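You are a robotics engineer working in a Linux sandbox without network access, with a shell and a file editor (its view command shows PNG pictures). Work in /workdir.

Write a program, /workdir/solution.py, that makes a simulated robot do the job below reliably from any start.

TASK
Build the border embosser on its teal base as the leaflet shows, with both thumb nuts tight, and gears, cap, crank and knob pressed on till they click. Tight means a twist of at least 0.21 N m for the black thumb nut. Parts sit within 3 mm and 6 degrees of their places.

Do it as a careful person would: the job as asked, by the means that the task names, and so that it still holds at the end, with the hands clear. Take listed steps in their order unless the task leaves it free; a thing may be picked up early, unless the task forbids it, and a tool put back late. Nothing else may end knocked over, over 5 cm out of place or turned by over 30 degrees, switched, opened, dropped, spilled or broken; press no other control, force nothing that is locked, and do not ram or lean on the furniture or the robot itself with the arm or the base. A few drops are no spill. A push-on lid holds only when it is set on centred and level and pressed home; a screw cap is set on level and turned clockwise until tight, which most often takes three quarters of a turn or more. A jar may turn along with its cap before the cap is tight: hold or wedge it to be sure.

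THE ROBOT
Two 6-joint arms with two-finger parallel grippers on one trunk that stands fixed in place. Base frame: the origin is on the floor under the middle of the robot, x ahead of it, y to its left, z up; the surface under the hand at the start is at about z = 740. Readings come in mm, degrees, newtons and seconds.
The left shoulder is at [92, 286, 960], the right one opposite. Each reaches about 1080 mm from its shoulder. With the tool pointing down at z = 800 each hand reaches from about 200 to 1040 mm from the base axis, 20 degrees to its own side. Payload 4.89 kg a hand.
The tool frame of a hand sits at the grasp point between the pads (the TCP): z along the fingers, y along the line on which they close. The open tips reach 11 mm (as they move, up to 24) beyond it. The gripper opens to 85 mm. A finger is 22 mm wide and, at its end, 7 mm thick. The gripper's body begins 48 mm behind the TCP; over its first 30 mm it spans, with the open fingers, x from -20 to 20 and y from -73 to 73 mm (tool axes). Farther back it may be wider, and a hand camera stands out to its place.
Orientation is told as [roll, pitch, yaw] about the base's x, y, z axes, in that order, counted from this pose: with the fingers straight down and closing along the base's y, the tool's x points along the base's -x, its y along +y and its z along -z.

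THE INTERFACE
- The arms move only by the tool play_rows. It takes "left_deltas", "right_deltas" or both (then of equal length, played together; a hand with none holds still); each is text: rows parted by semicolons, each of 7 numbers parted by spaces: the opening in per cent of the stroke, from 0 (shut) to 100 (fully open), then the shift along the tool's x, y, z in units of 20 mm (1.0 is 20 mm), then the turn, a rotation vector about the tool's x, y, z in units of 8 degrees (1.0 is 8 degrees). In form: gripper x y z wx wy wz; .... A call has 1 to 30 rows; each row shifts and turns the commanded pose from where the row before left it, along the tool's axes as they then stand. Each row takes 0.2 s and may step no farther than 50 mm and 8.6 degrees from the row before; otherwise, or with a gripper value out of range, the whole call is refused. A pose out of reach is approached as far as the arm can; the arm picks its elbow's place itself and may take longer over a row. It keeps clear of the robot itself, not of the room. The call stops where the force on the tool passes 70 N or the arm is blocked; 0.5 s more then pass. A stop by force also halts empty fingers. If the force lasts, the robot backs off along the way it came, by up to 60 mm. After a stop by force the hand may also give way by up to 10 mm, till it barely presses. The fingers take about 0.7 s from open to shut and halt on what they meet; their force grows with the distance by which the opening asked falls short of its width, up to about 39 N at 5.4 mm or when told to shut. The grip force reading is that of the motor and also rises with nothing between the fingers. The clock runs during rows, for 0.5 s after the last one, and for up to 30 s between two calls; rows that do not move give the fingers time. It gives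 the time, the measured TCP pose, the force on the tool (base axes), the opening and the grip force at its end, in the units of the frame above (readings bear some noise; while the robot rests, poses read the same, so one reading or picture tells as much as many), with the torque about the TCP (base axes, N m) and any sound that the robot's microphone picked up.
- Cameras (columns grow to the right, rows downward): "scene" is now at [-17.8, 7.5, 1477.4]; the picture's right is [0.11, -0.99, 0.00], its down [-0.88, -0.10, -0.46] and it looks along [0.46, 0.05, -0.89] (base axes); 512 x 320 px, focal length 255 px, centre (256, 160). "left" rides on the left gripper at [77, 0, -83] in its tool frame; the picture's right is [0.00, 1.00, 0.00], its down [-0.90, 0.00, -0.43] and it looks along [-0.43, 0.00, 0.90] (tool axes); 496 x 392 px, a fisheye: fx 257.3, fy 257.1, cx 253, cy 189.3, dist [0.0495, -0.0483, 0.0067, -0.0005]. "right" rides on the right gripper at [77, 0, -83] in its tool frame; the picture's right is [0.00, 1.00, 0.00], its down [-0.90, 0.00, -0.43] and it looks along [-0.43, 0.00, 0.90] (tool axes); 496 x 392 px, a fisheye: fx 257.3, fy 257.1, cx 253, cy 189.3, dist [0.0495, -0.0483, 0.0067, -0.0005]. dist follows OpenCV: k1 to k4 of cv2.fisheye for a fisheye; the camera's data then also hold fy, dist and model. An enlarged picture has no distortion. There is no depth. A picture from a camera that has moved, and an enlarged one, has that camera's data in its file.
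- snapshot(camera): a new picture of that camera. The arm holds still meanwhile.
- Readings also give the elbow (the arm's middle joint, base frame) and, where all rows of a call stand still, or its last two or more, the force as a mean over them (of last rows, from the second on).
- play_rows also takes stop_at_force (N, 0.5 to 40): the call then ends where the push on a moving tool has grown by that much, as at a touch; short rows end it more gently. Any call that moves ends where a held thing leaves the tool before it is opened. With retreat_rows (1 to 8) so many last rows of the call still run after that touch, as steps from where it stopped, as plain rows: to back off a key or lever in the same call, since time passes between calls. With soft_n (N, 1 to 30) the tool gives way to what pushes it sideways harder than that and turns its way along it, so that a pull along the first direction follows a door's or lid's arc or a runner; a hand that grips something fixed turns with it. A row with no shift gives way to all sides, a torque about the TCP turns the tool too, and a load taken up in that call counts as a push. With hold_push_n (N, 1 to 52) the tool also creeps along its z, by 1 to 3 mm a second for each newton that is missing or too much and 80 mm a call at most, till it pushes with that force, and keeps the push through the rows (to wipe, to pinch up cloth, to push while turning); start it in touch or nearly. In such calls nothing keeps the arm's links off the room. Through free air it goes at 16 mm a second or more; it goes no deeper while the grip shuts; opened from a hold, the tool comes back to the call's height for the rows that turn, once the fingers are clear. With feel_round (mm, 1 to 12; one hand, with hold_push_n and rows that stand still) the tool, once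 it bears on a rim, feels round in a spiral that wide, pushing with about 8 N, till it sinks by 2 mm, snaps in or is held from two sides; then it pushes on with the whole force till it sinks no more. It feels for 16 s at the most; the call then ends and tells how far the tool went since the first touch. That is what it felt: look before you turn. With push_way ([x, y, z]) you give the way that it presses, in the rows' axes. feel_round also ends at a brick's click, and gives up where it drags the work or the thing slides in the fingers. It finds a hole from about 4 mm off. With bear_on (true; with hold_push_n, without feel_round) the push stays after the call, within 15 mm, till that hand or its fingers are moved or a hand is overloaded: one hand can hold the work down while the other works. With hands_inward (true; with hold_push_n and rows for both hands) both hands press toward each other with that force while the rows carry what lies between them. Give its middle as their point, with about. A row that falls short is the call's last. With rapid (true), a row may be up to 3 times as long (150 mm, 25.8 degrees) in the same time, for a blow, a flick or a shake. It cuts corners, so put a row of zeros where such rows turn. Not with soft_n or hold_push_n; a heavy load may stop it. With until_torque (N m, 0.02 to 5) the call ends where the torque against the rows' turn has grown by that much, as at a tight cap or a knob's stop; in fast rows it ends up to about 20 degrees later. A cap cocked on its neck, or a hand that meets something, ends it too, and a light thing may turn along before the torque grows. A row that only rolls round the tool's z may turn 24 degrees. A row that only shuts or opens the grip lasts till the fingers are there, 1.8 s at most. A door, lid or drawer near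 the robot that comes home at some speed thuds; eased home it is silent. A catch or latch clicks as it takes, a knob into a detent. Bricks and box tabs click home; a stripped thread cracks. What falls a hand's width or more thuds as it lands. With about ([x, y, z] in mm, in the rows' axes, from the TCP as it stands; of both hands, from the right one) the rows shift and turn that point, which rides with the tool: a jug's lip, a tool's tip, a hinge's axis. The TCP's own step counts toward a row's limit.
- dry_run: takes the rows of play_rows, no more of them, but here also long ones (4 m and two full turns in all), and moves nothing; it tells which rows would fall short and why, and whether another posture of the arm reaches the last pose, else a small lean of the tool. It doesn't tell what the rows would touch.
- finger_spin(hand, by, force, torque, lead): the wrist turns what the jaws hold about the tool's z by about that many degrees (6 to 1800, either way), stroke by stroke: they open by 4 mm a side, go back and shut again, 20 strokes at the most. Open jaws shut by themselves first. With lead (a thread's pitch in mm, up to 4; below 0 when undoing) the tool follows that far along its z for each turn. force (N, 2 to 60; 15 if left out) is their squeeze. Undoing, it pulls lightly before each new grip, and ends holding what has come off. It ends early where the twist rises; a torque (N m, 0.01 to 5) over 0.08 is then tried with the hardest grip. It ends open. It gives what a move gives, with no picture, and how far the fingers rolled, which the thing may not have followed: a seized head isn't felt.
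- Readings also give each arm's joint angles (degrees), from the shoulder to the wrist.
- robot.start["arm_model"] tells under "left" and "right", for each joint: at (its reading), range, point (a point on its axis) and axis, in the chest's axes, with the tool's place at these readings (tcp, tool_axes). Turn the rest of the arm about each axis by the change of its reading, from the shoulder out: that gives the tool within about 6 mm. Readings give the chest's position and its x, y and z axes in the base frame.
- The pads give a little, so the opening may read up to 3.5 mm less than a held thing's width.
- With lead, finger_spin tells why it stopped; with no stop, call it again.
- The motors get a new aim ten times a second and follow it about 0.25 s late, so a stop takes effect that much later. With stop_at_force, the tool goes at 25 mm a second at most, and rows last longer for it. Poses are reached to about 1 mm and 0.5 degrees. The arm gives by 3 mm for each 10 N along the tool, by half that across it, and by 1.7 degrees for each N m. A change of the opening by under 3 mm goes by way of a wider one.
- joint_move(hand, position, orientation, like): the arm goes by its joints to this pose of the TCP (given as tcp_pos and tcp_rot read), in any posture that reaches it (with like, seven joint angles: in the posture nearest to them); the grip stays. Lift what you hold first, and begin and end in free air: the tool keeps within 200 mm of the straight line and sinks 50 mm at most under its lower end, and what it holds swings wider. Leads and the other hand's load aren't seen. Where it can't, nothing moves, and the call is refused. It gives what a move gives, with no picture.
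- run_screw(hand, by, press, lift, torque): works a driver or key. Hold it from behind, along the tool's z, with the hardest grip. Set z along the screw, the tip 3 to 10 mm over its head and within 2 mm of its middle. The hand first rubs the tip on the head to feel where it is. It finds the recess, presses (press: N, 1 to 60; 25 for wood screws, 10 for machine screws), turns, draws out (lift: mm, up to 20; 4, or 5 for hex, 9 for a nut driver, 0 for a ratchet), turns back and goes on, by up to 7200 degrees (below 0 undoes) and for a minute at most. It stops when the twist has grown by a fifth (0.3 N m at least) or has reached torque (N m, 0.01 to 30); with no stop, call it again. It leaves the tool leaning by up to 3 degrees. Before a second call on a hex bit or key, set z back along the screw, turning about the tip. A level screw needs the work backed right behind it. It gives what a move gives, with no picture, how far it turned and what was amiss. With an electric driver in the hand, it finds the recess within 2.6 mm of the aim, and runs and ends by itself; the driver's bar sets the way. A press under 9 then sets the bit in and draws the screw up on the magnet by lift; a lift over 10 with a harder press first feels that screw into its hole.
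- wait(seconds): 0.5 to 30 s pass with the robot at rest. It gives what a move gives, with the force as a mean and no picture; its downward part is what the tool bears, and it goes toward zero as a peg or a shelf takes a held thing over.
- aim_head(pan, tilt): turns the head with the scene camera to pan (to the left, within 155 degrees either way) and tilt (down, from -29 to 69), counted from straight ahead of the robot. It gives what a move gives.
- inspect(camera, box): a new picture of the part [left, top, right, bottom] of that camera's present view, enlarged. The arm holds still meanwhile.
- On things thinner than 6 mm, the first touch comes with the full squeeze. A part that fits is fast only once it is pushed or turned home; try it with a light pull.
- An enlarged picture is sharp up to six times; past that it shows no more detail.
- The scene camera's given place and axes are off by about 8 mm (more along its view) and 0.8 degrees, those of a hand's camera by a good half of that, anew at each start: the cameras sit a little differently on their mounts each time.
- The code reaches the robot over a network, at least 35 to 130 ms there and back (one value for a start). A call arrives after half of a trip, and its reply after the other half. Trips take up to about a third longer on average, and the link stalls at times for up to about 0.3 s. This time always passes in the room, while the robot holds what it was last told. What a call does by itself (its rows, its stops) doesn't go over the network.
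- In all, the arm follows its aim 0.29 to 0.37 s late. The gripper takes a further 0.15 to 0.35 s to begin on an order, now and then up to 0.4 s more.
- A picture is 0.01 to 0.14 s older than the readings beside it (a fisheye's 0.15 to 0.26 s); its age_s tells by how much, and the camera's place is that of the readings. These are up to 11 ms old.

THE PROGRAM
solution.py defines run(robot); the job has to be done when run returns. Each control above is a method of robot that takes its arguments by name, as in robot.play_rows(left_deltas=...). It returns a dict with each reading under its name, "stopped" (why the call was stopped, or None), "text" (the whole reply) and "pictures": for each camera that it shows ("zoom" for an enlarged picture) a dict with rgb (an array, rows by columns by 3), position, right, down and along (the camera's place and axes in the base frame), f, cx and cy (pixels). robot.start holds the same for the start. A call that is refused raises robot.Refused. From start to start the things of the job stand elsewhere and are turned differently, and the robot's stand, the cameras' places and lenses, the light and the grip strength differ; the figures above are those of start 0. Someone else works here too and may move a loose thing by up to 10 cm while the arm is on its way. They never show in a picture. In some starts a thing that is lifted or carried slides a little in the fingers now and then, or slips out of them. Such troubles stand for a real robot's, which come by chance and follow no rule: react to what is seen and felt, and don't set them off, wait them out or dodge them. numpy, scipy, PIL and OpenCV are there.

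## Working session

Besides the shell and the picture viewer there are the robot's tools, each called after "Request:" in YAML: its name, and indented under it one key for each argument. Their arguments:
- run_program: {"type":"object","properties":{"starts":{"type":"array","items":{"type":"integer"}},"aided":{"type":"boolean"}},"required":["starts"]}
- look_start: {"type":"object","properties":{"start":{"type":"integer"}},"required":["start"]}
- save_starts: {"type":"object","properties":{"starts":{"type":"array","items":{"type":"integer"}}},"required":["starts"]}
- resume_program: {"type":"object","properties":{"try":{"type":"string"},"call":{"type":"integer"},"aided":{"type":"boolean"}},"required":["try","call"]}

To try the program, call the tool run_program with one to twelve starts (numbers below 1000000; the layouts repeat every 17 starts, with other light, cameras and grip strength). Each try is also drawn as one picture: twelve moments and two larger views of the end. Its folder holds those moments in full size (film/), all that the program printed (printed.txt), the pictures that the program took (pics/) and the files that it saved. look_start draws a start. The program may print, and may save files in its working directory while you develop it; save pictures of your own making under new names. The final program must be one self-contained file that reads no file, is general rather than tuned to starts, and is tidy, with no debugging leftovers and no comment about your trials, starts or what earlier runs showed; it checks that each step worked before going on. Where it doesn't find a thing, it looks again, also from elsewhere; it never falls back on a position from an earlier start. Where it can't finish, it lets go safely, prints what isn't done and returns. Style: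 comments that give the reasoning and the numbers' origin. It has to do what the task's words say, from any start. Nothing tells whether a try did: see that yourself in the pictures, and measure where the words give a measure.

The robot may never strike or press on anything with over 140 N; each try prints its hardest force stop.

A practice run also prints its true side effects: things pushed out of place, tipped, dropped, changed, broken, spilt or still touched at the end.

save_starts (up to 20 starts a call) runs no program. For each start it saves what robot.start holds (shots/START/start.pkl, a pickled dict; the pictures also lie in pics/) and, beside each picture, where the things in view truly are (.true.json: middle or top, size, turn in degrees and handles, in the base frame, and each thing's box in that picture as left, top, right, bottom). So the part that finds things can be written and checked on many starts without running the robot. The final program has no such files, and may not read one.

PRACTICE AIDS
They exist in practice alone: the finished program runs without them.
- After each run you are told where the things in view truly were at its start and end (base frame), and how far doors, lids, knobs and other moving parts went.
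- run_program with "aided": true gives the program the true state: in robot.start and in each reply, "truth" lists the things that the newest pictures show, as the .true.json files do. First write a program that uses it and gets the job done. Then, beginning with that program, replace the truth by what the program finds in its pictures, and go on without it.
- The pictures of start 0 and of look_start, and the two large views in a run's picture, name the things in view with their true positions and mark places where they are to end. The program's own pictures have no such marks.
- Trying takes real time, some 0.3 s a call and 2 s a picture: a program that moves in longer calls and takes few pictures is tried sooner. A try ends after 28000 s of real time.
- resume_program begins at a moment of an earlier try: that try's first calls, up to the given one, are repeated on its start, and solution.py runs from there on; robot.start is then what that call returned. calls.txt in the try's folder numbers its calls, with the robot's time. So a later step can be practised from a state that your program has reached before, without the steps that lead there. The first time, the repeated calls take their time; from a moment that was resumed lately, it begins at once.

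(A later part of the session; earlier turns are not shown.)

```bash
cd /workdir && cat src/00_head.py src/10_shapes.py src/15_kinds.py
```

```text
"""Builds the border embosser on its teal base, in the order of its leaflet.

All lengths are mm, all angles degrees. Unless told otherwise, places are in the kit's frame:
its origin lies on the table under the middle of the base's two round holes, x points along the
base's yellow arrow, z up. Each arm finds this frame with its own camera, so that the errors
of its readings and of its camera's mount drop out.
"""
import itertools
from collections import Counter
from functools import cache, cached_property

import cv2
import numpy as np
from scipy import ndimage
from scipy.optimize import least_squares
from scipy.spatial.transform import Rotation

X, Y, Z = np.eye(3)


class Trouble(Exception):
    """A step did not work out."""


class NotFound(Trouble):
    """A part is nowhere to be seen."""


def unit(v):
    v = np.asarray(v, float)
    return v / np.maximum(np.linalg.norm(v, axis=-1, keepdims=True), 1e-9)


def turn(vector):
    """The rotation matrix of a rotation vector in degrees."""
    return cv2.Rodrigues(np.radians(np.asarray(vector, float)))[0]


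def turn_vector(R):
    return np.degrees(Rotation.from_matrix(R).as_rotvec())


def angle_between(a, b):
    return np.degrees(np.arccos(np.clip(np.sum(unit(a) * unit(b), -1), -1, 1)))


def wrap(angle, period=360):
    return (angle + period / 2) % period - period / 2


class Pose:
    """A rigid placement: p -> R p + t."""

    def __init__(self, R=None, t=(0, 0, 0)):
        self.R = np.eye(3) if R is None else np.asarray(R, float)
        self.t = np.asarray(t, float)

    def __matmul__(self, other):
        return Pose(self.R @ other.R, self.R @ other.t + self.t)

    def __call__(self, points):
        return np.asarray(points, float) @ self.R.T + self.t

    def local(self, points):
        return (np.asarray(points, float) - self.t) @ self.R

    def inverse(self):
        return Pose(self.R.T, -self.t @ self.R)

    def shifted(self, by):
        return Pose(self.R, self.t + by)

    def turned(self, vector, about):
        R = turn(vector)
        return Pose(R @ self.R, about + R @ (self.t - about))

    @property
    def axis(self):
        return self.R[:, 2]

    @property
    def tilt(self):
        return angle_between(self.axis, Z)

    @property
    def yaw(self):
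        return np.degrees(np.arctan2(self.R[1, 0], self.R[0, 0]))


# ---------------------------------------------------------------------------------------------
# Shapes. The dimensions are those of the kit, measured in close views from several sides.
# ---------------------------------------------------------------------------------------------

def line_samples(a, b, step):
    """Points and tangents along a line; the ends are left out, for corners are blurred."""
    a, b = np.asarray(a, float), np.asarray(b, float)
    n = max(2, round(np.linalg.norm(b - a) / step))
    return a + (b - a) * ((np.arange(n) + 0.5) / n)[:, None], np.tile(unit(b - a), (n, 1))


def ring_samples(x, y, z, r, step):
    n = max(10, round(2 * np.pi * r / step))
    a = np.arange(n) * 2 * np.pi / n
    return (np.stack([x + r * np.cos(a), y + r * np.sin(a), z + 0 * a], 1),
            np.stack([-np.sin(a), np.cos(a), 0 * a], 1))


def outline_samples(corners, step):
    return joined([line_samples(a, b, step) for a, b in zip(corners, corners[1:] + corners[:1])])


def rectangle(x0, x1, y0, y1, z):
    return [(x0, y0, z), (x1, y0, z), (x1, y1, z), (x0, y1, z)]


def joined(samples):
    return tuple(np.concatenate(part) for part in zip(*samples))


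def cone(z0, z1, r0, r1=None, x=0.0, y=0.0, colour=None, outline=True):
    return dict(round=True, lo=(x, y, z0), hi=(x, y, z1), r0=r0, r1=r0 if r1 is None else r1,
                colour=colour, outline=outline)


def box(x0, x1, y0, y1, z0, z1, colour=None, outline=True):
    return dict(round=False, lo=(x0, y0, z0), hi=(x1, y1, z1), r0=0, r1=0,
                colour=colour, outline=outline)


class Shape:
    """A union of boxes and of cones along z, with the edges that a camera can see on it."""

    def __init__(self, solids, rings=(), colour=None, step=1.6):
        self.solids, self.step = solids, step
        self.round = np.array([s["round"] for s in solids])
        lo, hi = (np.array([s[k] for s in solids], float) for k in ("lo", "hi"))
        self.mid, self.half = (lo + hi) / 2, (hi - lo) / 2
        self.r = np.array([(s["r0"] + s["r1"]) / 2 for s in solids])
        self.colours = [s["colour"] or colour for s in solids]
        edges, hull = [], []
        for ring in rings:
            z, r, x, y = (*ring, 0, 0)[:4]
            edges.append(ring_samples(x, y, z, r, step))
        for s in solids:
            (x0, y0, z0), (x1, y1, z1) = s["lo"], s["hi"]
            if s["round"]:
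                hull += [ring_samples(x0, y0, z, r, r / 4)[0]
                         for z, r in ((z0, s["r0"]), (z1, s["r1"]))]
                continue
            faces = [rectangle(x0, x1, y0, y1, z) for z in (z0, z1)]
            hull += faces
            if s["outline"]:
                edges += [outline_samples(face, step) for face in faces]
                edges += [line_samples(a, b, step) for a, b in zip(*faces)]
        self.fixed_edges = joined(edges) if edges else (np.zeros((0, 3)), np.zeros((0, 3)))
        self.hull = np.concatenate(hull)
        self.centre = (self.hull.min(0) + self.hull.max(0)) / 2
        self.reach = np.linalg.norm(self.hull - self.centre, axis=1).max()
        self.height = self.hull[:, 2].max()
        self.cell = 1 + self.reach / 14
        self.core = np.concatenate([self.mid + share * self.half * Z for share in (-0.6, 0, 0.6)])

    @cached_property
    def skin(self):
        """Points on the outside, close enough that no peg passes between them."""
        return np.concatenate([self.hull, self.fixed_edges[0][::3]] + [
            self.edges(self.centre + 300 * way)[0][::3] for way in (X, Y, X + Y, X - Y)])

    def distance(self, points):
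        """How far each point lies outside the shape (negative inside)."""
        d = np.abs(points[:, None] - self.mid) - self.half
        radial = np.hypot(d[..., 0], d[..., 1]) - self.r
        d[..., 0] = np.where(self.round, radial, d[..., 0])
        d[..., 1] = np.where(self.round, -1e3, d[..., 1])
        outside = np.sqrt((np.maximum(d, 0) ** 2).sum(2))
        return (outside + np.minimum(d.max(2), 0)).min(1)

    def hits(self, eye, points, shrink=0.0):
        """For each solid, where the ray from eye through each point enters it, as a share of
        the way to that point; infinite where it misses."""
        way = (points - eye)[:, None]
        way = np.where(np.abs(way) < 1e-9, 1e-9, way)
        start, half = eye - self.mid, self.half - shrink
        a, b = (-half - start) / way, (half - start) / way
        near, far = np.minimum(a, b), np.maximum(a, b)
        square = (way[..., :2] ** 2).sum(2)
        closest = -(way[..., :2] * start[:, :2]).sum(2) / square
        spread = closest ** 2 - ((start[:, :2] ** 2).sum(1) - (self.r - shrink) ** 2) / square
        root = np.sqrt(np.maximum(spread, 0))
        enter = np.maximum(np.where(self.round, closest - root, near[..., :2].max(2)), near[..., 2])
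        leave = np.minimum(np.where(self.round, closest + root, far[..., :2].min(2)), far[..., 2])
        return np.where((enter < leave) & (leave > 0), enter, np.inf)

    def hides(self, eye, points, shrink=0.4):
        return self.hits(eye, points, shrink).min(1) < 1

    def edges(self, eye):
        """The creases and the outlines of round sides that are seen from eye."""
        found = [self.fixed_edges]
        for s in self.solids:
            if not (s["round"] and s["outline"]):
                continue
            (x, y, z0), z1, r0, r1 = s["lo"], s["hi"][2], s["r0"], s["r1"]
            r_at_eye = r0 + (r1 - r0) * (eye[2] - z0) / (z1 - z0)
            cosine = r_at_eye / max(np.hypot(eye[0] - x, eye[1] - y), 1e-6)
            if abs(cosine) >= 1:
                continue
            for side in (1, -1):
                a = np.arctan2(eye[1] - y, eye[0] - x) + side * np.arccos(cosine)
                c, n = np.cos(a), np.sin(a)
                found.append(line_samples((x + r0 * c, y + r0 * n, z0),
                                          (x + r1 * c, y + r1 * n, z1), self.step))
        points, tangents = joined(found)
        seen = ~self.hides(eye, points)
        return points[seen], tangents[seen]


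BOARD_TOP, BASE_TOP = 11.0, 27.0
BOARD = (-185.0, 75.0, -320.0, 320.0)
TABLE = (-244.0, 555.0, -650.0, 650.0)
BASE = (-60.0, 48.0, -90.0, 90.0)
BRIDGE_START_X = -130.0
SHAFT_Y, POST_Y, SLOT_X = 16.0, 70.0, 33.0
POST_TOP = 101.0

# The flat marks on the base's top by which the cameras are calibrated.
BASE_MARKS = joined(
    [outline_samples(rectangle(*BASE, BASE_TOP), 9),
     outline_samples([(-57, -12.1, BASE_TOP), (-57, 12.1, BASE_TOP), (-42.8, 0, BASE_TOP)], 4)]
    + [ring_samples(0, side * SHAFT_Y, BASE_TOP, 6.2, 2) for side in (1, -1)]
    + [outline_samples(rectangle(x - 6.37, x + 6.37, -15.37, 15.37, BASE_TOP), 4)
       for x in (SLOT_X, -SLOT_X)])


class Body:
    """A shape at a place."""

    def __init__(self, shape, pose=None):
        self.shape, self.pose = shape, pose or Pose()

    @property
    def centre(self):
        return self.pose(self.shape.centre)

    def hides(self, eye, points, shrink=0.4):
        return self.shape.hides(self.pose.local(eye), self.pose.local(points), shrink)


def fixtures():
    """The table, the board with its pegs and holders, and the base with its posts."""
    on = BOARD_TOP
    bodies = [Body(Shape([box(*TABLE, -30, 0)], step=4)),
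              Body(Shape([box(*BOARD, 0, on)], step=3)),
              Body(Shape([box(*BASE, on, BASE_TOP)], step=3))]
    small = [box(-151, -131, -271, -263.5, on, 31)]
    for side in (1, -1):
        small += [cone(BASE_TOP, POST_TOP, 4, y=side * POST_Y),
                  cone(on, 27, 3.4, x=35.2, y=side * 135.4),
                  cone(on, 18.5, 3.4, x=-141.2, y=side * 135.4),
                  cone(on, 18, 3.4, x=-141.2, y=side * 208.7 - 5.7),
                  cone(on, 19, 3, x=-53, y=side * 271.5),
                  box(19.2, 51.2, side * 203.3 - 16, side * 203.3 + 16, on, 27),
                  box(24.6, 45.8, side * 271.5 - 20, side * 271.5 + 20, on, 19),
                  box(-155, -105, side * 43.8 - 5, side * 43.8 + 5, on, 19)]
    for s in small:
        rings = [(z, s["r0"], *s["lo"][:2]) for z in (s["lo"][2], s["hi"][2])] if s["round"] else []
        bodies.append(Body(Shape([s], rings)))
    return bodies


# The leaflet leans back by 31 degrees; its stand fills the room behind it.
LEAFLET = Body(Shape([box(0, 160, -215, 215, 0, 311)], step=4), Pose(turn(31 * Y), (121, 0, 0)))
FIXTURES = fixtures() + [LEAFLET]


class Kind:
    """A sort of part. Its origin is the middle of its underside as it sits in the embosser.

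    rests: the tilts from upright (about y, or a rotation vector) in which it lies on a level.
    leans: further tilts that it may have against an edge or on another part.
    grips: where the pads can hold it: the axis along which they close (None if it is round
        there), its width, and two corners of the area midway between the faces that they meet.
    period: the turn about z after which it looks the same; 0 if it is round.
    """

    def __init__(self, name, shape, rests, leans, grips, period=0, reversible=False):
        self.name, self.shape, self.grips = name, shape, grips
        self.period, self.reversible = period, reversible
        self.rests, self.leans = ([turn(a if np.ndim(a) else a * Y) for a in tilts]
                                  for tilts in (rests, leans))
        self.colour = next((c for c in shape.colours if c != "steel"), "steel")
        areas = np.where(shape.round, np.pi * shape.r ** 2, 4 * shape.half[:, :2].prod(1))
        self.balance = np.average(shape.mid, 0, areas * shape.half[:, 2])

    @cached_property
    def orientations(self):
        """Each rest and lean at enough turns about the vertical that no edge is 3 mm off."""
        found = []
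        for R in self.rests + self.leans:
            sweep = self.shape.reach * (1 if self.period else np.hypot(*R[:2, 2]))
            span = 180 if self.reversible or self.period == 180 and abs(R[2, 2]) > 0.99 else 360
            steps = max(1, round(np.radians(span) * min(sweep, max(32, 0.6 * sweep)) / 5.5))
            found += [turn(span * k / steps * Z) @ R for k in range(steps)]
        return found


def round_grip(width, z0, z1):
    return None, width, (0, 0, z0), (0, 0, z1)


def end_grip(length, half):
    return Z, length, (-half, -half, length / 2), (half, half, length / 2)


def roller(name, colour, length):
    shape = Shape([cone(0, 13, 3.87), cone(13, 58, 15.55, colour=colour), cone(58, length, 3.87)],
                  [(0.7, 3.8), (13.7, 15.3), (57.6, 15.3), (58, 3.87), (length - 1.1, 3.8)], "steel")
    return Kind(name, shape, (0, 90), (78, 103),
                [round_grip(7.7, 59, length - 1), round_grip(31.1, 14, 57)])


def gear(colour):
    # The solid reaches to the teeth's tips; the rings follow their roots, the hub and the bore.
    shape = Shape([cone(1.5, 8.5, 17.6, outline=False), cone(0, 10, 14.2, outline=False),
                   cone(10, 16, 8.82)],
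                  [(0, 14.2), (10, 14.2), (10, 8.9), (15.9, 8.85), (15.7, 4.2), (0, 5.3)], colour)
    return Kind(f"{colour} gear", shape, (0, 90, 147, 180), (18, 36, 60, 165),
                [round_grip(17.6, 10, 16), round_grip(34.6, 2, 8), end_grip(16, 6)])


BUSH = Kind("bush", Shape(
    [cone(0, 9, 5.85), cone(9, 15, 10.42)],
    [(0, 4.3), (0.3, 5.6), (9, 5.85), (9.3, 10.4), (15.05, 10.2), (15.05, 5.43)], "bronze"),
    (0, 63, 90, 180), (20, 42, 120, 155),
    [round_grip(20.8, 9, 15), round_grip(11.7, 1, 9), end_grip(15, 3.5)])
GUIDE = Kind("guide", Shape(
    [box(-14.87, 14.87, -5.9, 5.9, 0, 16), box(-14.87, -1.23, -5.9, 5.9, 16, 48.6),
     box(1.23, 14.87, -5.9, 5.9, 16, 48.6)], (), "white"),
    (0, 90 * X, 90, 180), (76 * X, 104 * X),
    [(Y, 11.9, (-14, 0, 1), (14, 0, 48)), (X, 29.8, (0, -5, 1), (0, 5, 48)),
     (Z, 48.6, (-14, -5, 24.3), (14, 5, 24.3))], 180)
BRASS_ROLLER = roller("brass roller", "brass", 111)
BLACK_ROLLER = roller("black roller", "black", 102)
SPACER = Kind("spacer", Shape(
    [cone(0, 52, 8.85)], [(0, 8.72), (0, 5.41), (52, 8.72), (52, 5.41)], "steel"),
    (0, 90), (70, 110), [round_grip(17.7, 1, 51), end_grip(52, 6)], reversible=True)
BRIDGE = Kind("bridge", Shape(
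    [box(-19, 19, -86, 86, 0, 10)],
    [(10, r, 0, side * y) for r, y in ((6.17, SHAFT_Y), (4.54, POST_Y)) for side in (1, -1)], "teal"),
    (0,), (), [(X, 38, (0, -14, 0.5), (0, 14, 9.5))], 180)
NUT = Kind("thumb nut", Shape(
    [cone(0, 6, 7.9), cone(6, 18.2, 14.2)],
    [(0, 7.8), (0, 5.3), (6, 7.9), (6.7, 14.1), (17.6, 14), (18.25, 4.25)], "black"),
    (0, 44, 90, 180), (20, 68, 120, 158), [round_grip(28.3, 6.5, 17.8), end_grip(18.2, 5)])
ORANGE_GEAR, YELLOW_GEAR = gear("orange"), gear("yellow")
CAP = Kind("cap", Shape(
    [cone(0, 10.8, 7.93), cone(10.8, 12, 7.9, 6.8, outline=False)],
    [(0, 7.87), (0, 4.6), (10.7, 7.95)], "black"),
    (0, 90, 180), (35, 65, 130), [round_grip(15.8, 0.5, 11), end_grip(12, 4.5)])
PIN_X = 52.0
CRANK = Kind("crank", Shape(
    [cone(0, 25, 8.87), box(7, 58.5, -5.92, 5.92, 18.3, 25), cone(25, 41, 2.95, x=PIN_X)],
    [(0, 8.87), (0, 5.3), (25, 8.87), (25, 2.95, PIN_X, 0), (40.6, 2.7, PIN_X, 0)], "steel"),
    (20, turn_vector(turn(3 * Y) @ turn(90 * X)), turn_vector(turn(3 * Y) @ turn(-90 * X)), 162),
    (4, 33), [round_grip(17.7, 1, 24), (Y, 11.9, (12, 0, 18.5), (56, 0, 24.5)), end_grip(25, 6),
              (X, 67.4, (24.8, -5, 18.5), (24.8, 5, 24.5))], 360)
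KNOB = Kind("knob", Shape(
    [cone(0, 17.3, 8.1), cone(17.3, 26.4, 8.1, 10.6), cone(26.4, 31.5, 10.6, 10.3),
     cone(31.5, 34.3, 10.3, 7.3)], [(0, 8.1), (0, 4), (33.1, 9.6)], "red"),
    (0, 85, 180), (25, 60, 110), [round_grip(21.1, 24, 32), round_grip(16.2, 1, 17)])
KINDS = [BUSH, GUIDE, BRASS_ROLLER, BLACK_ROLLER, SPACER, BRIDGE, NUT, ORANGE_GEAR, YELLOW_GEAR,
         CAP, CRANK, KNOB]
```

```bash
cd /workdir && cat src/20_view.py src/30_fit.py
```

```text
# ---------------------------------------------------------------------------------------------
# Pictures
# ---------------------------------------------------------------------------------------------

def given_axes(picture):
    u, _, vt = np.linalg.svd(np.array([picture[k] for k in ("right", "down", "along")], float).T)
    return u @ vt


# The ranges of log(red / green), log(green / blue) and log(brightness) that each material shows
# in light and shade, once the wooden board is scaled to WOOD. Steel mirrors what is round it.
WOOD = np.array([196, 167, 125])
COLOURS = {"bronze": ((0.3, 0.33, 3.0), (0.6, 0.75, 5.2)),
           "orange": ((0.42, 0.45, 3.3), (0.7, 0.95, 5.2)),
           "yellow": ((0.08, 0.5, 3.3), (0.25, 1.4, 5.4)),
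           "brass": ((0.12, 0.5, 3.8), (0.36, 1.2, 5.4)),
           "red": ((0.55, -0.05, 3.3), (1.4, 0.3, 5.2)),
           "black": ((-0.05, -0.05, 2.0), (0.1, 0.12, 4.45)),
           "white": ((0.0, 0.03, 4.6), (0.1, 0.18, 5.8)),
           "steel": ((-0.08, -0.03, 3.8), (0.2, 0.36, 5.8)),
           "teal": ((-0.7, 0.05, 3.5), (-0.25, 0.17, 5.3)),
           "wood": ((0.11, 0.2, 4.3), (0.2, 0.36, 5.5))}


def within(points, area, margin=0):
    x, y = points[..., 0], points[..., 1]
    return ((x > area[0] + margin) & (x < area[1] - margin)
            & (y > area[2] + margin) & (y < area[3] - margin))


def ground(points):
    """The height of the table, the board or the base under each point."""
    return np.where(within(points, BASE), BASE_TOP, np.where(within(points, BOARD), BOARD_TOP, 0))


class View:
    """A picture without distortion, with its camera's pose."""

    def __init__(self, picture, pose, gain=1.0, blockers=()):
        self.rgb = np.ascontiguousarray(picture["rgb"])
        self.pose, self.f, self.gain = pose, picture["f"], gain
        self.centre = np.array([picture["cx"], picture["cy"]], float)
        self.size = np.array(self.rgb.shape[1::-1])
        self.blockers = list(blockers)
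        self.tone = cv2.GaussianBlur((self.rgb * gain).astype(np.float32), (0, 0), 0.7)
        self.evidence = {}

    @property
    def eye(self):
        return self.pose.t

    def project(self, points):
        q = self.pose.local(points)
        return q[..., :2] / np.maximum(q[..., 2:], 1e-3) * self.f + self.centre

    def rays(self, pixels):
        flat = (np.asarray(pixels, float) - self.centre) / self.f
        return np.concatenate([flat, np.ones_like(flat[..., :1])], -1) @ self.pose.R.T

    def on_level(self, pixels, z):
        rays = self.rays(pixels)
        return self.eye + rays * (z - self.eye[2]) / np.minimum(rays[..., 2:], -1e-6)

    def inside(self, pixels, margin=2):
        return ((pixels >= margin) & (pixels <= self.size - 1 - margin)).all(-1)

    def pixel_size(self, point):
        return self.pose.local(point)[2] / self.f

    def sample(self, image, pixels):
        pixels = pixels.astype(np.float32)
        return cv2.remap(image, pixels[..., 0], pixels[..., 1], cv2.INTER_LINEAR)

    def grid(self, step=1):
        return np.stack(np.meshgrid(*(np.arange(0, n, step) for n in self.size)), -1)

    @cached_property
    def hues(self):
        """Each second pixel's colour, in the terms of COLOURS."""
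        r, g, b = np.moveaxis(np.log(self.tone[::2, ::2] + 10), -1, 0)
        return np.stack([r - g, g - b, (r + g + b) / 3], -1)

    def fits(self, lo, hi, softness=(0.04, 0.05, 0.12)):
        """How well each second pixel fits a range of colours, from 0 to 1."""
        return np.exp(-0.5 * (((self.hues - np.clip(self.hues, lo, hi)) / softness) ** 2).sum(-1))

    @cached_property
    def over_table(self):
        """Which of every second pixel show the table or what is on it, not the leaflet."""
        spots = self.on_level(self.grid(2), 0)
        return within(spots, TABLE, 2) & ~LEAFLET.hides(
            self.eye, spots.reshape(-1, 3), -4).reshape(spots.shape[:2])

    @cached_property
    def bare(self):
        """How well each second pixel fits what would be seen there without the loose parts."""
        on_base, on_board = (self.on_level(self.grid(2), z) for z in (BASE_TOP, BOARD_TOP))
        bare = [self.fits(*COLOURS["teal"]) * within(on_base, BASE, -12),
                self.fits(*COLOURS["wood"]) * within(on_board, BOARD, -8), ~self.over_table]
        table = self.over_table & ~within(on_board, BOARD, 1)
        if table.sum() > 300:
            # The table has whatever colour most of it shows here, or is darker in the shade.
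            usual = np.median(self.hues[table], 0)
            bare.append(table * self.fits(usual - (0.015, 0.02, 1.2), usual + (0.015, 0.02, 0.2),
                                          (0.02, 0.02, 0.12)))
        return np.maximum.reduce(bare)

    @cached_property
    def board_rim(self):
        """The pixels of the board's edge and of the shadow beside it, which any long shape fits."""
        rim = np.zeros(self.size[::-1], np.uint8)
        for grow, z, value in ((7, 0, 1), (-1.2, BOARD_TOP, 0)):
            outline = outline_samples(rectangle(*(BOARD + grow * np.array([-1, 1, -1, 1])), z), 5)[0]
            outline = outline[self.pose.local(outline)[:, 2] > 20]
            if len(outline):
                cv2.fillPoly(rim, [np.rint(self.project(outline)).astype(np.int32)], value)
        return rim > 0

    def speaks_for(self, colour):
        """Each second pixel's evidence, from -1 to 1, that a part of this material is there."""
        if colour not in self.evidence:
            fits = self.fits(*COLOURS[colour])
            self.evidence[colour] = (fits * (2 - self.bare) - 1.05).astype(np.float32)
        return self.evidence[colour]

    @cached_property
    def creases(self):
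        """Where the picture has an edge, and the direction of its normal (0 to 180)."""
        slopes = np.stack([cv2.Sobel(self.tone, -1, *way) for way in ((1, 0), (0, 1))], -1)
        slopes *= 220 / (self.tone[..., None] + 30)
        strongest = (slopes ** 2).sum(-1).argmax(-1)[..., None, None]
        dx, dy = np.moveaxis(np.take_along_axis(slopes, strongest, 2)[:, :, 0], -1, 0)
        # On this scale grain, the wood's figure and soft shadows stay under 35.
        thin = cv2.Canny(dx.astype(np.int16), dy.astype(np.int16), 35, 65, L2gradient=True) > 0
        return thin, (np.degrees(np.arctan2(dy, dx)) % 180).astype(np.uint8)

    @cached_property
    def edge_distance(self):
        """For eight directions, how far the nearest edge that runs that way is (quarter px)."""
        thin, angle = self.creases
        masks = [~(thin & (abs(wrap(angle - 22.5 * k, 180)) < 24)) for k in range(8)]
        return np.array([np.minimum(4 * cv2.distanceTransform(m.astype(np.uint8), cv2.DIST_L2, 3),
                                    255) for m in masks]).astype(np.uint8)

    def normals(self, points, tangents):
        along = unit(self.project(points + 0.01 * tangents) - self.project(points))
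        return np.stack([along[:, 1], -along[:, 0]], 1)

    def find_edges(self, points, tangents, reach):
        """Looks across each expected edge, reach pixels to either side, for the real one.
        Gives where it is, its normal and its contrast (0 where there is none)."""
        pixels, normals = self.project(points), self.normals(points, tangents)
        steps = np.arange(-np.ceil(reach) - 1.5, np.ceil(reach) + 1.6, 0.5)
        tones = self.sample(self.tone, pixels[:, None] + normals[:, None] * steps[:, None])
        change, steps = tones[:, 2:] - tones[:, :-2], steps[1:-1]
        slope = np.linalg.norm(change, axis=2)
        before, here, after = slope[:, :-2], slope[:, 1:-1], slope[:, 2:]
        # Contrast counts in per cent of the tone, so that black parts have their due weight.
        contrast = 100 * np.linalg.norm(change[:, 1:-1] / (tones[:, 2:-2] + 30), axis=2)
        peaks = np.where((here >= before) & (here > after), contrast, 0)
        best = (peaks / (peaks + 6) * np.exp(-0.5 * (steps[1:-1] / reach) ** 2)).argmax(1)
        a, b, c, contrast = (m[np.arange(len(best)), best] for m in (before, here, after, peaks))
        offset = steps[best + 1] + 0.25 * np.clip((a - c) / np.minimum(a - 2 * b + c, -1e-6), -1, 1)
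        return (pixels + normals * offset[:, None], normals,
                contrast * self.inside(pixels, reach + 3))


def find_base(view, around, span, cell, yaws):
    """Where the teal base and the bridge in front of it lie on the wooden board: the best match
    of their plan with the picture laid flat. Gives the kit's pose and the match (0 to 1)."""
    steps = np.arange(-span, span + 1, cell)
    flat = around + steps[:, None, None] * X + steps[None, :, None] * Y
    rgb = view.sample(view.rgb, view.project(flat)).astype(np.float32) + 1
    # Green against red is +0.35 on the teal, -0.15 on wood, about 0 on the table and on paper.
    teal = np.clip(np.log(rgb[..., 1] / rgb[..., 0]), -0.15, 0.3)
    steps = np.arange(-165, 166, cell)
    cells = steps[:, None, None] * X + steps[None, :, None] * Y
    best = (-1, None)
    for yaw in yaws:
        x, y, _ = np.moveaxis(cells @ turn(yaw * Z) + 45 * -X, -1, 0)
        plan = ((x > BASE[0]) & (x < BASE[1]) & (abs(y) < BASE[3])
                | (abs(x - BRIDGE_START_X) < 19) & (abs(y) < 86))
        near = (x > -165) & (x < 68) & (abs(y) < 115)
        pattern = np.where(near, plan - plan[near].mean(), 0).astype(np.float32)
        match = cv2.filter2D(teal, -1, pattern, borderType=cv2.BORDER_CONSTANT)
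        match /= 0.45 * pattern[plan].sum()
        at = np.unravel_index(match.argmax(), match.shape)
        if match[at] > best[0]:
            R = turn(yaw * Z)
            best = (match[at], Pose(R, flat[at] + R @ (45 * X) - BASE_TOP * Z))
    return best[1], best[0]


# ---------------------------------------------------------------------------------------------
# Finding parts: shapes are laid over the pictures, and moved till edges and colours agree
# ---------------------------------------------------------------------------------------------

class Part(Body):
    def __init__(self, kind, pose):
        super().__init__(kind.shape, pose)
        self.kind = kind
        self.score = self.sharp = self.coloured = 0.0

    @property
    def lowest(self):
        return self.pose(self.shape.hull)[:, 2].min()

    def overlaps(self, other, depth=3):
        if np.linalg.norm(self.centre - other.centre) > self.shape.reach + other.shape.reach:
            return False
        return any(a.shape.distance(a.pose.local(b.pose(b.shape.core))).min() < 1 - depth / 2
                   for a, b in ((self, other), (other, self)))


def in_the_way(view, body, others):
    """Those of the others, and of the fingers, that could hide some of the body."""
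    way = body.centre - view.eye
    near = []
    for other in others:
        share = np.clip((other.centre - view.eye) @ way / (way @ way), 0, 1)
        off = np.linalg.norm(view.eye + share * way - other.centre)
        if other is not body and off < other.shape.reach + body.shape.reach:
            near.append(other)
    return near + view.blockers


def unhidden(view, points, blockers, shrink=0.4):
    seen = view.inside(view.project(points))
    for blocker in blockers:
        seen &= ~blocker.hides(view.eye, points, shrink)
    return seen


def seen_edges(view, body, blockers=None):
    points, tangents = body.shape.edges(body.pose.local(view.eye))
    points, tangents = body.pose(points), tangents @ body.pose.R.T
    if blockers is None:
        return points, tangents
    seen = unhidden(view, points, blockers)
    return points[seen], tangents[seen]


def seen_faces(view, body, blockers=None):
    """Points spread evenly over the body's picture, their materials, and the area of each."""
    cell = body.shape.cell
    corners = view.project(body.pose(body.shape.hull))
    step = cell / view.pixel_size(body.centre)
    lo, hi = np.maximum(corners.min(0), -view.size), np.minimum(corners.max(0), 2 * view.size)
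    pixels = np.stack(np.meshgrid(*map(np.arange, lo + step / 2, hi, (step, step))), -1)
    rays = view.rays(pixels.reshape(-1, 2))
    depths = body.shape.hits(body.pose.local(view.eye), body.pose.local(view.eye + rays), 0.6)
    hit = np.isfinite(depths.min(1))
    points = view.eye + rays[hit] * depths[hit].min(1, keepdims=True)
    colours = np.array(body.shape.colours)[depths[hit].argmin(1)]
    if blockers is not None:
        seen = unhidden(view, points, blockers)
        points, colours = points[seen], colours[seen]
    return points, colours, cell ** 2


# A millimetre of edge that is found counts as much as this many square millimetres of colour.
AREA_PER_EDGE = 6.0
# An edge of the shape that is not in the picture counts against it by this share.
MISSING_EDGE = 0.35


def edge_lengths(view, body, points, tangents):
    return body.shape.step * np.linalg.norm(np.cross(tangents, unit(points - view.eye)), axis=1)


def looked_up(image, pixels, shifts, layers=0):
    """The image's values at the pixels, for each shift."""
    height, width = image.shape[-2:]
    at, by = (np.rint(p).astype(np.intp) @ (1, width) for p in (pixels, shifts))
    return image.take(at + layers * height * width + by[:, None], mode="clip")


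def edge_support(view, points, tangents, shifts, tolerance):
    """For each shift and point, from 0 to 1: is there an edge that runs the same way?"""
    normals = view.normals(points, tangents)
    layers = np.rint(np.degrees(np.arctan2(normals[:, 1], normals[:, 0])) / 22.5).astype(int) % 8
    far = looked_up(view.edge_distance, view.project(points), shifts, layers)
    return cv2.LUT(far, np.exp(-0.5 * (np.arange(256, dtype=np.float32) / (4 * tolerance)) ** 2))


def agreement(view, body, shifts, tolerance, blockers=None):
    """How well the body agrees with the picture when moved across it by each shift (px)."""
    points, tangents = seen_edges(view, body, blockers)
    total = np.zeros(len(shifts))
    if len(points):
        support = edge_support(view, points, tangents, shifts,
                               float(max(tolerance / view.pixel_size(body.centre), 1.5)))
        total += (support - MISSING_EDGE) @ edge_lengths(view, body, points, tangents).astype(np.float32)
    points, colours, area = seen_faces(view, body, blockers)
    for colour in set(colours):
        evidence = looked_up(view.speaks_for(colour), view.project(points[colours == colour]) / 2, shifts / 2)
        total += evidence.sum(1) * area / AREA_PER_EDGE
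    return total


def square_of_shifts(reach, step):
    steps = np.arange(-(reach // step), reach // step + 1) * step
    return np.stack(np.meshgrid(steps, steps), -1).reshape(-1, 2)


def judge(part, views, others):
    """Sets the part's score, the share of its edges that are found, and that of its colour."""
    scores, found, length, fitting, faces = [], 0, 1e-6, 0, 1e-6
    for view in views:
        blockers = in_the_way(view, part, others)
        points, tangents = seen_edges(view, part, blockers)
        if len(points) < 8:
            continue
        size = view.pixel_size(part.centre)
        edges, normals, contrast = view.find_edges(points, tangents, max(1.5, 0.8 / size))
        miss = ((edges - view.project(points)) * normals).sum(1) / max(1.0, 0.45 / size)
        support = np.exp(-0.5 * miss ** 2) * np.clip((contrast - 1.5) / 5, 0, 1)
        lengths = edge_lengths(view, part, points, tangents)
        x, y = np.rint(view.project(points)).astype(int).T
        lengths[view.board_rim[y, x] & (abs(tangents[:, :2]).max(1) > 0.96)] *= 0.15
        score = (support - MISSING_EDGE) @ lengths
        found, length = found + support @ lengths, length + lengths.sum()
        points, colours, area = seen_faces(view, part, blockers)
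        for colour in set(colours):
            x, y = (view.project(points[colours == colour]) / 2).astype(int).T
            evidence = view.speaks_for(colour)[y, x].astype(float)
            score += evidence.sum() * area / AREA_PER_EDGE
            fitting, faces = fitting + (evidence > -0.5).sum(), faces + len(x)
        scores.append(score)
    part.score = sum(scores) / max(len(scores), 1)
    part.sharp, part.coloured = found / length, fitting / faces
    return part


def pose_step(sightings, about, stiffness, pull=np.zeros(6)):
    """The small motion that brings model edges onto the edges found; the stiffness holds each
    of its shifts and turns near pull."""
    rows, misses, scales = [], [], []
    for view, reach, points, found, normals, contrast in sightings:
        use = contrast > 3
        points, found, normals = points[use], found[use], normals[use]
        q = view.pose.local(points)
        slope = np.column_stack([normals, -(normals * q[:, :2]).sum(1) / q[:, 2]])
        slope = (slope * view.f / q[:, 2:]) @ view.pose.R.T
        rows.append(np.hstack([slope, np.radians(np.cross(points - about, slope))]))
        misses.append(((found - view.project(points)) * normals).sum(1))
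        scales.append(max(0.5, reach / 3) * np.sqrt(1 + 8 / contrast[use]))
    rows, misses, scales = map(np.concatenate, (rows, misses, scales))
    step = np.zeros(6)
    for leniency in (4, 2, 2, 2):
        # Neighbouring points err alike, hence the small weight; far-off ones count less still.
        weights = 0.25 / scales ** 2 / (1 + ((misses - rows @ step) / (leniency * scales)) ** 2) ** 2
        step = np.linalg.solve(rows.T * weights @ rows + stiffness,
                               rows.T @ (weights * misses) + stiffness @ pull)
    return Pose().turned(step[3:], about).shifted(step[:3])


def springs(shifts, turns, R=np.eye(3)):
    """The stiffness that goes with these spreads along and about the axes R."""
    frame = np.kron(np.eye(2), R)
    return frame @ np.diag(1 / np.r_[shifts, turns] ** 2.0) @ frame.T


RESTING = springs((5, 5, 0.1), (0.3, 0.3, 15))
FREE = springs((5, 5, 4), (12, 12, 15))


def fit(part, views, others, stiffness, reaches=(2.5, 1.8, 1.2, 0.8, 0.6), prior=None, pivot=None):
    """The part moved till its edges lie on those of the pictures. The stiffness holds it near
    the prior pose; it acts on the pivot, a point of the part."""
    part, prior = Part(part.kind, part.pose), prior or part.pose
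    pivot = part.shape.centre if pivot is None else pivot
    blockers = [in_the_way(view, part, others) for view in views]
    for reach in reaches:
        sightings = []
        for view, near in zip(views, blockers):
            points, tangents = seen_edges(view, part, near)
            pixels = max(1.5, reach / view.pixel_size(part.centre))
            if len(points) >= 8:
                sightings.append((view, pixels, points, *view.find_edges(points, tangents, pixels)))
        if sightings:
            about = part.pose(pivot)
            pull = np.r_[prior(pivot) - about, turn_vector(prior.R @ part.pose.R.T)]
            part.pose = pose_step(sightings, about, stiffness, pull) @ part.pose
    return judge(part, views, others)


def best_of(parts):
    return max(parts, key=lambda part: part.score)


def share_in_sight(view, part, others):
    points, _ = seen_edges(view, part)
    return unhidden(view, points, in_the_way(view, part, others)).mean()


def resting(kind, R, place, level):
    """The part turned by R, with its middle over place and its lowest point on the level."""
    t = place - R @ kind.shape.centre
    return Part(kind, Pose(R, (t[0], t[1], level - (kind.shape.hull @ R[2]).min())))


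def levels_near(part):
    return sorted(set(ground(part.centre + 1.3 * (part.pose(part.shape.hull) - part.centre))))


def on_sight_line(view, pixel, kind, R, level):
    height = resting(kind, R, np.zeros(3), level).centre[2]
    return resting(kind, R, view.on_level(pixel, height), level)


def misfit(part, others):
    """By how much the part would float or sink into what is round it."""
    gap = clearance(part.pose(part.shape.skin)[None], 0, others)[0]
    return max(abs(gap) - 1, 0)


def fit_loose(part, views, others):
    """Fits a part that lies about. The pictures tell a small part's tilt only to a few degrees,
    so a plain rest on the level is preferred wherever it fits nearly as well."""
    part = fit(part, views, others[1:], FREE)
    options = [part]
    for rest in part.kind.rests:
        R = part.pose.R
        if part.kind.period:
            down = min((rest[2], rest[2] * (-1, -1, 1))[:360 // part.kind.period],
                       key=lambda way: -way @ R[2])
        else:
            down = np.r_[unit(R[2, :2] + 1e-6) * np.hypot(*rest[2, :2]), rest[2, 2]]
        off = angle_between(down, R[2])
        if off < 14:
            R = turn(off * unit(np.cross(R @ down, Z))) @ R
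            level = min(levels_near(part), key=lambda z: abs(z - part.lowest))
            options.append(fit(resting(part.kind, R, part.centre, level), views, others[1:],
                               RESTING, (1.2, 0.8, 0.6)))
            options[-1].score += 0.07 * abs(options[-1].score)
    for option in options:
        option.score -= 6 * misfit(option, others)
    return best_of(options)


def search(kind, view, pixels, views, others):
    """The best ways in which a part of this kind can lie with its middle on one of the pixels."""
    middle = pixels.mean(0)
    level = ground(view.on_level(middle, BOARD_TOP))
    guesses = []
    for R in kind.orientations:
        totals = agreement(view, on_sight_line(view, middle, kind, R, level), pixels - middle, 1.3)
        guesses.append((totals.max(), pixels[totals.argmax()], R))
    # The three best guesses, and the best at each tilt, as one picture tells tilts badly apart.
    guesses.sort(key=lambda guess: -guess[0])
    found, tilts = [], set()
    for k, (total, pixel, R) in enumerate(guesses):
        tilt = round(R[2, 2], 2), round(R[2, 1], 2)
        if (k < 3 or tilt not in tilts) and total > max(8, 0.6 * guesses[0][0]):
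            for level in levels_near(on_sight_line(view, pixel, kind, R, level)):
                found.append(fit_loose(on_sight_line(view, pixel, kind, R, level), views, others))
        tilts.add(tilt)
    return found


def blobs(view, known):
    """The patches of the picture that neither the bare table nor the known bodies explain."""
    pixels = view.grid(2)
    far = (view.eye + 2000 * view.rays(pixels)).reshape(-1, 3)
    edges = cv2.dilate(view.creases[0].astype(np.uint8), np.ones((2, 2)))[::2, ::2]
    lines, covered = view.board_rim[::2, ::2].astype(np.uint8), np.zeros_like(edges)
    for body in FIXTURES[2:-1] + known:
        outline = cv2.convexHull((view.project(body.pose(body.shape.hull)) / 2).clip(-999, 999).astype(np.int32))
        cv2.fillConvexPoly(lines, outline, 1)
        cv2.polylines(lines, [outline], True, 1, 5)
        if isinstance(body, Part):
            cv2.fillConvexPoly(covered, outline, 1)
            cv2.polylines(covered, [outline], True, 1, 3)
    coloured = np.maximum.reduce([view.speaks_for(c) for c in ("bronze", "yellow", "red", "black", "white")])
    coloured = cv2.morphologyEx((coloured > 0.5).astype(np.uint8), cv2.MORPH_OPEN, np.ones((4, 4)))
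    mask = (edges & ~lines | coloured & ~covered) & view.over_table
    mask[view.blockers[0].hides(view.eye, far, -2).reshape(mask.shape)] = 0
    size = 2 * view.pixel_size(view.on_level(view.centre, 0))
    disc = cv2.getStructuringElement(cv2.MORPH_ELLIPSE, (int(8 / size) | 1,) * 2)
    solid = ndimage.binary_fill_holes(cv2.morphologyEx(mask, cv2.MORPH_CLOSE, disc))
    solid = cv2.morphologyEx(solid.astype(np.uint8), cv2.MORPH_OPEN, disc)
    labels, count = ndimage.label(cv2.dilate(solid, disc))
    # The smallest part, the cap, covers 190 square mm.
    return [labels == k for k in range(1, count + 1) if solid[labels == k].sum() * size ** 2 > 70]


def candidates(kinds, view, views, known):
    """All that the view's unexplained patches could be."""
    found = []
    for patch in blobs(view, known):
        pixels = view.grid(2)[patch]
        spot = view.on_level(pixels.mean(0), BOARD_TOP)
        seeing = [v for v in views if v.inside(v.project(spot), -20)]
        size = 2 * view.pixel_size(spot)
        pixels = pixels[(pixels // 2 % round(1.6 / size + 0.01) == 0).all(1)] if size < 1.2 else pixels
        for kind in kinds:
            pale = kind.colour == "steel"
            fitting = (view.speaks_for(kind.colour)[patch] > (-0.3 if pale else 0.3)).sum() * size ** 2
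            # A part shows at least about a third of its area in its own colour.
            if fitting > max(250 if pale else 60, 0.25 * kind.shape.reach ** 2):
                found += search(kind, view, pixels, seeing, FIXTURES + known)
    return found


def convincing(part, sharp=0.45):
    return part.sharp > sharp and part.coloured > 0.6 and part.score > 20


def find_parts(kinds, leading, views, known, guesses=()):
    """Looks for these kinds in the leading views, and checks them against all views. The best
    candidates that leave each other room win. Steel and white are much like the table, so they
    are looked for where nothing else was; a second round finds what stood next to something."""
    chosen, found = [], list(guesses)
    for pale in (False, True) * 2:
        sort = [kind for kind in kinds if (kind.colour in ("steel", "white")) == pale]
        found += [p for view in leading for p in candidates(sort, view, views, known + chosen)]
        for part in sorted((p for p in found if p.kind in sort), key=lambda part: -part.score):
            if (convincing(part) and not any(part.overlaps(p) for p in known + chosen)
                    and max(share_in_sight(v, part, FIXTURES[1:] + known) for v in views) > 0.6):
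                part = judge(part, views, FIXTURES[1:] + known + chosen)
                chosen += [part] * bool(convincing(part))
    return chosen


def find_in_hand(view, tool, load, others):
    """The part in the hand, and whether it has slid. The pads hold it across, so it can only
    slide between them and swivel about the line on which they close."""
    part = Part(load.kind, tool @ load.pose)
    across, pads = tool.R[:, 1], tool(15 * Z)
    stayed = fit(part, [view], others, springs((0.5, 0.4, 0.3), (0.4, 0.7, 0.4), tool.R), (1.2, 0.8, 0.6))
    # A shift up or down the picture stands for a turn about the camera.
    reach = int(25 / view.pixel_size(part.centre))
    shifts = np.array([(0, k) for k in range(-reach, reach + 1, 2)])
    guesses = []
    for swivel, farther in itertools.product(range(-90, 91, 6), range(-12, 25, 6)):
        pose = part.pose.turned(swivel * across, pads).shifted(farther * unit(part.centre - view.eye))
        totals = agreement(view, Part(load.kind, pose), shifts, 0.8, view.blockers)
        angle = -np.degrees(shifts[totals.argmax(), 1] / view.f)
        guesses.append((totals.max(), pose.turned(angle * view.pose.R[:, 0], view.eye)))
    guesses.sort(key=lambda guess: -guess[0])
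    options = [stayed]
    for pose in [part.pose] + [pose for _, pose in guesses[:8]]:
        option = fit(Part(load.kind, pose), [view], others, springs((5, 0.3, 5), (0.4, 8, 0.4), tool.R))
        # Mostly a part slides straight down; a guess that needs more must fit the better.
        x, _, z = (option.centre - part.centre) @ tool.R
        swivel = angle_between(option.pose.axis, part.pose.axis)
        option.score *= 0.93 - 0.004 * min(abs(x), 10) - 0.002 * min(swivel, 20)
        if option.shape.distance(option.pose.local(pads)[None])[0] < 14:
            options.append(option)
    best = best_of(options)
    return best, best is not stayed
```

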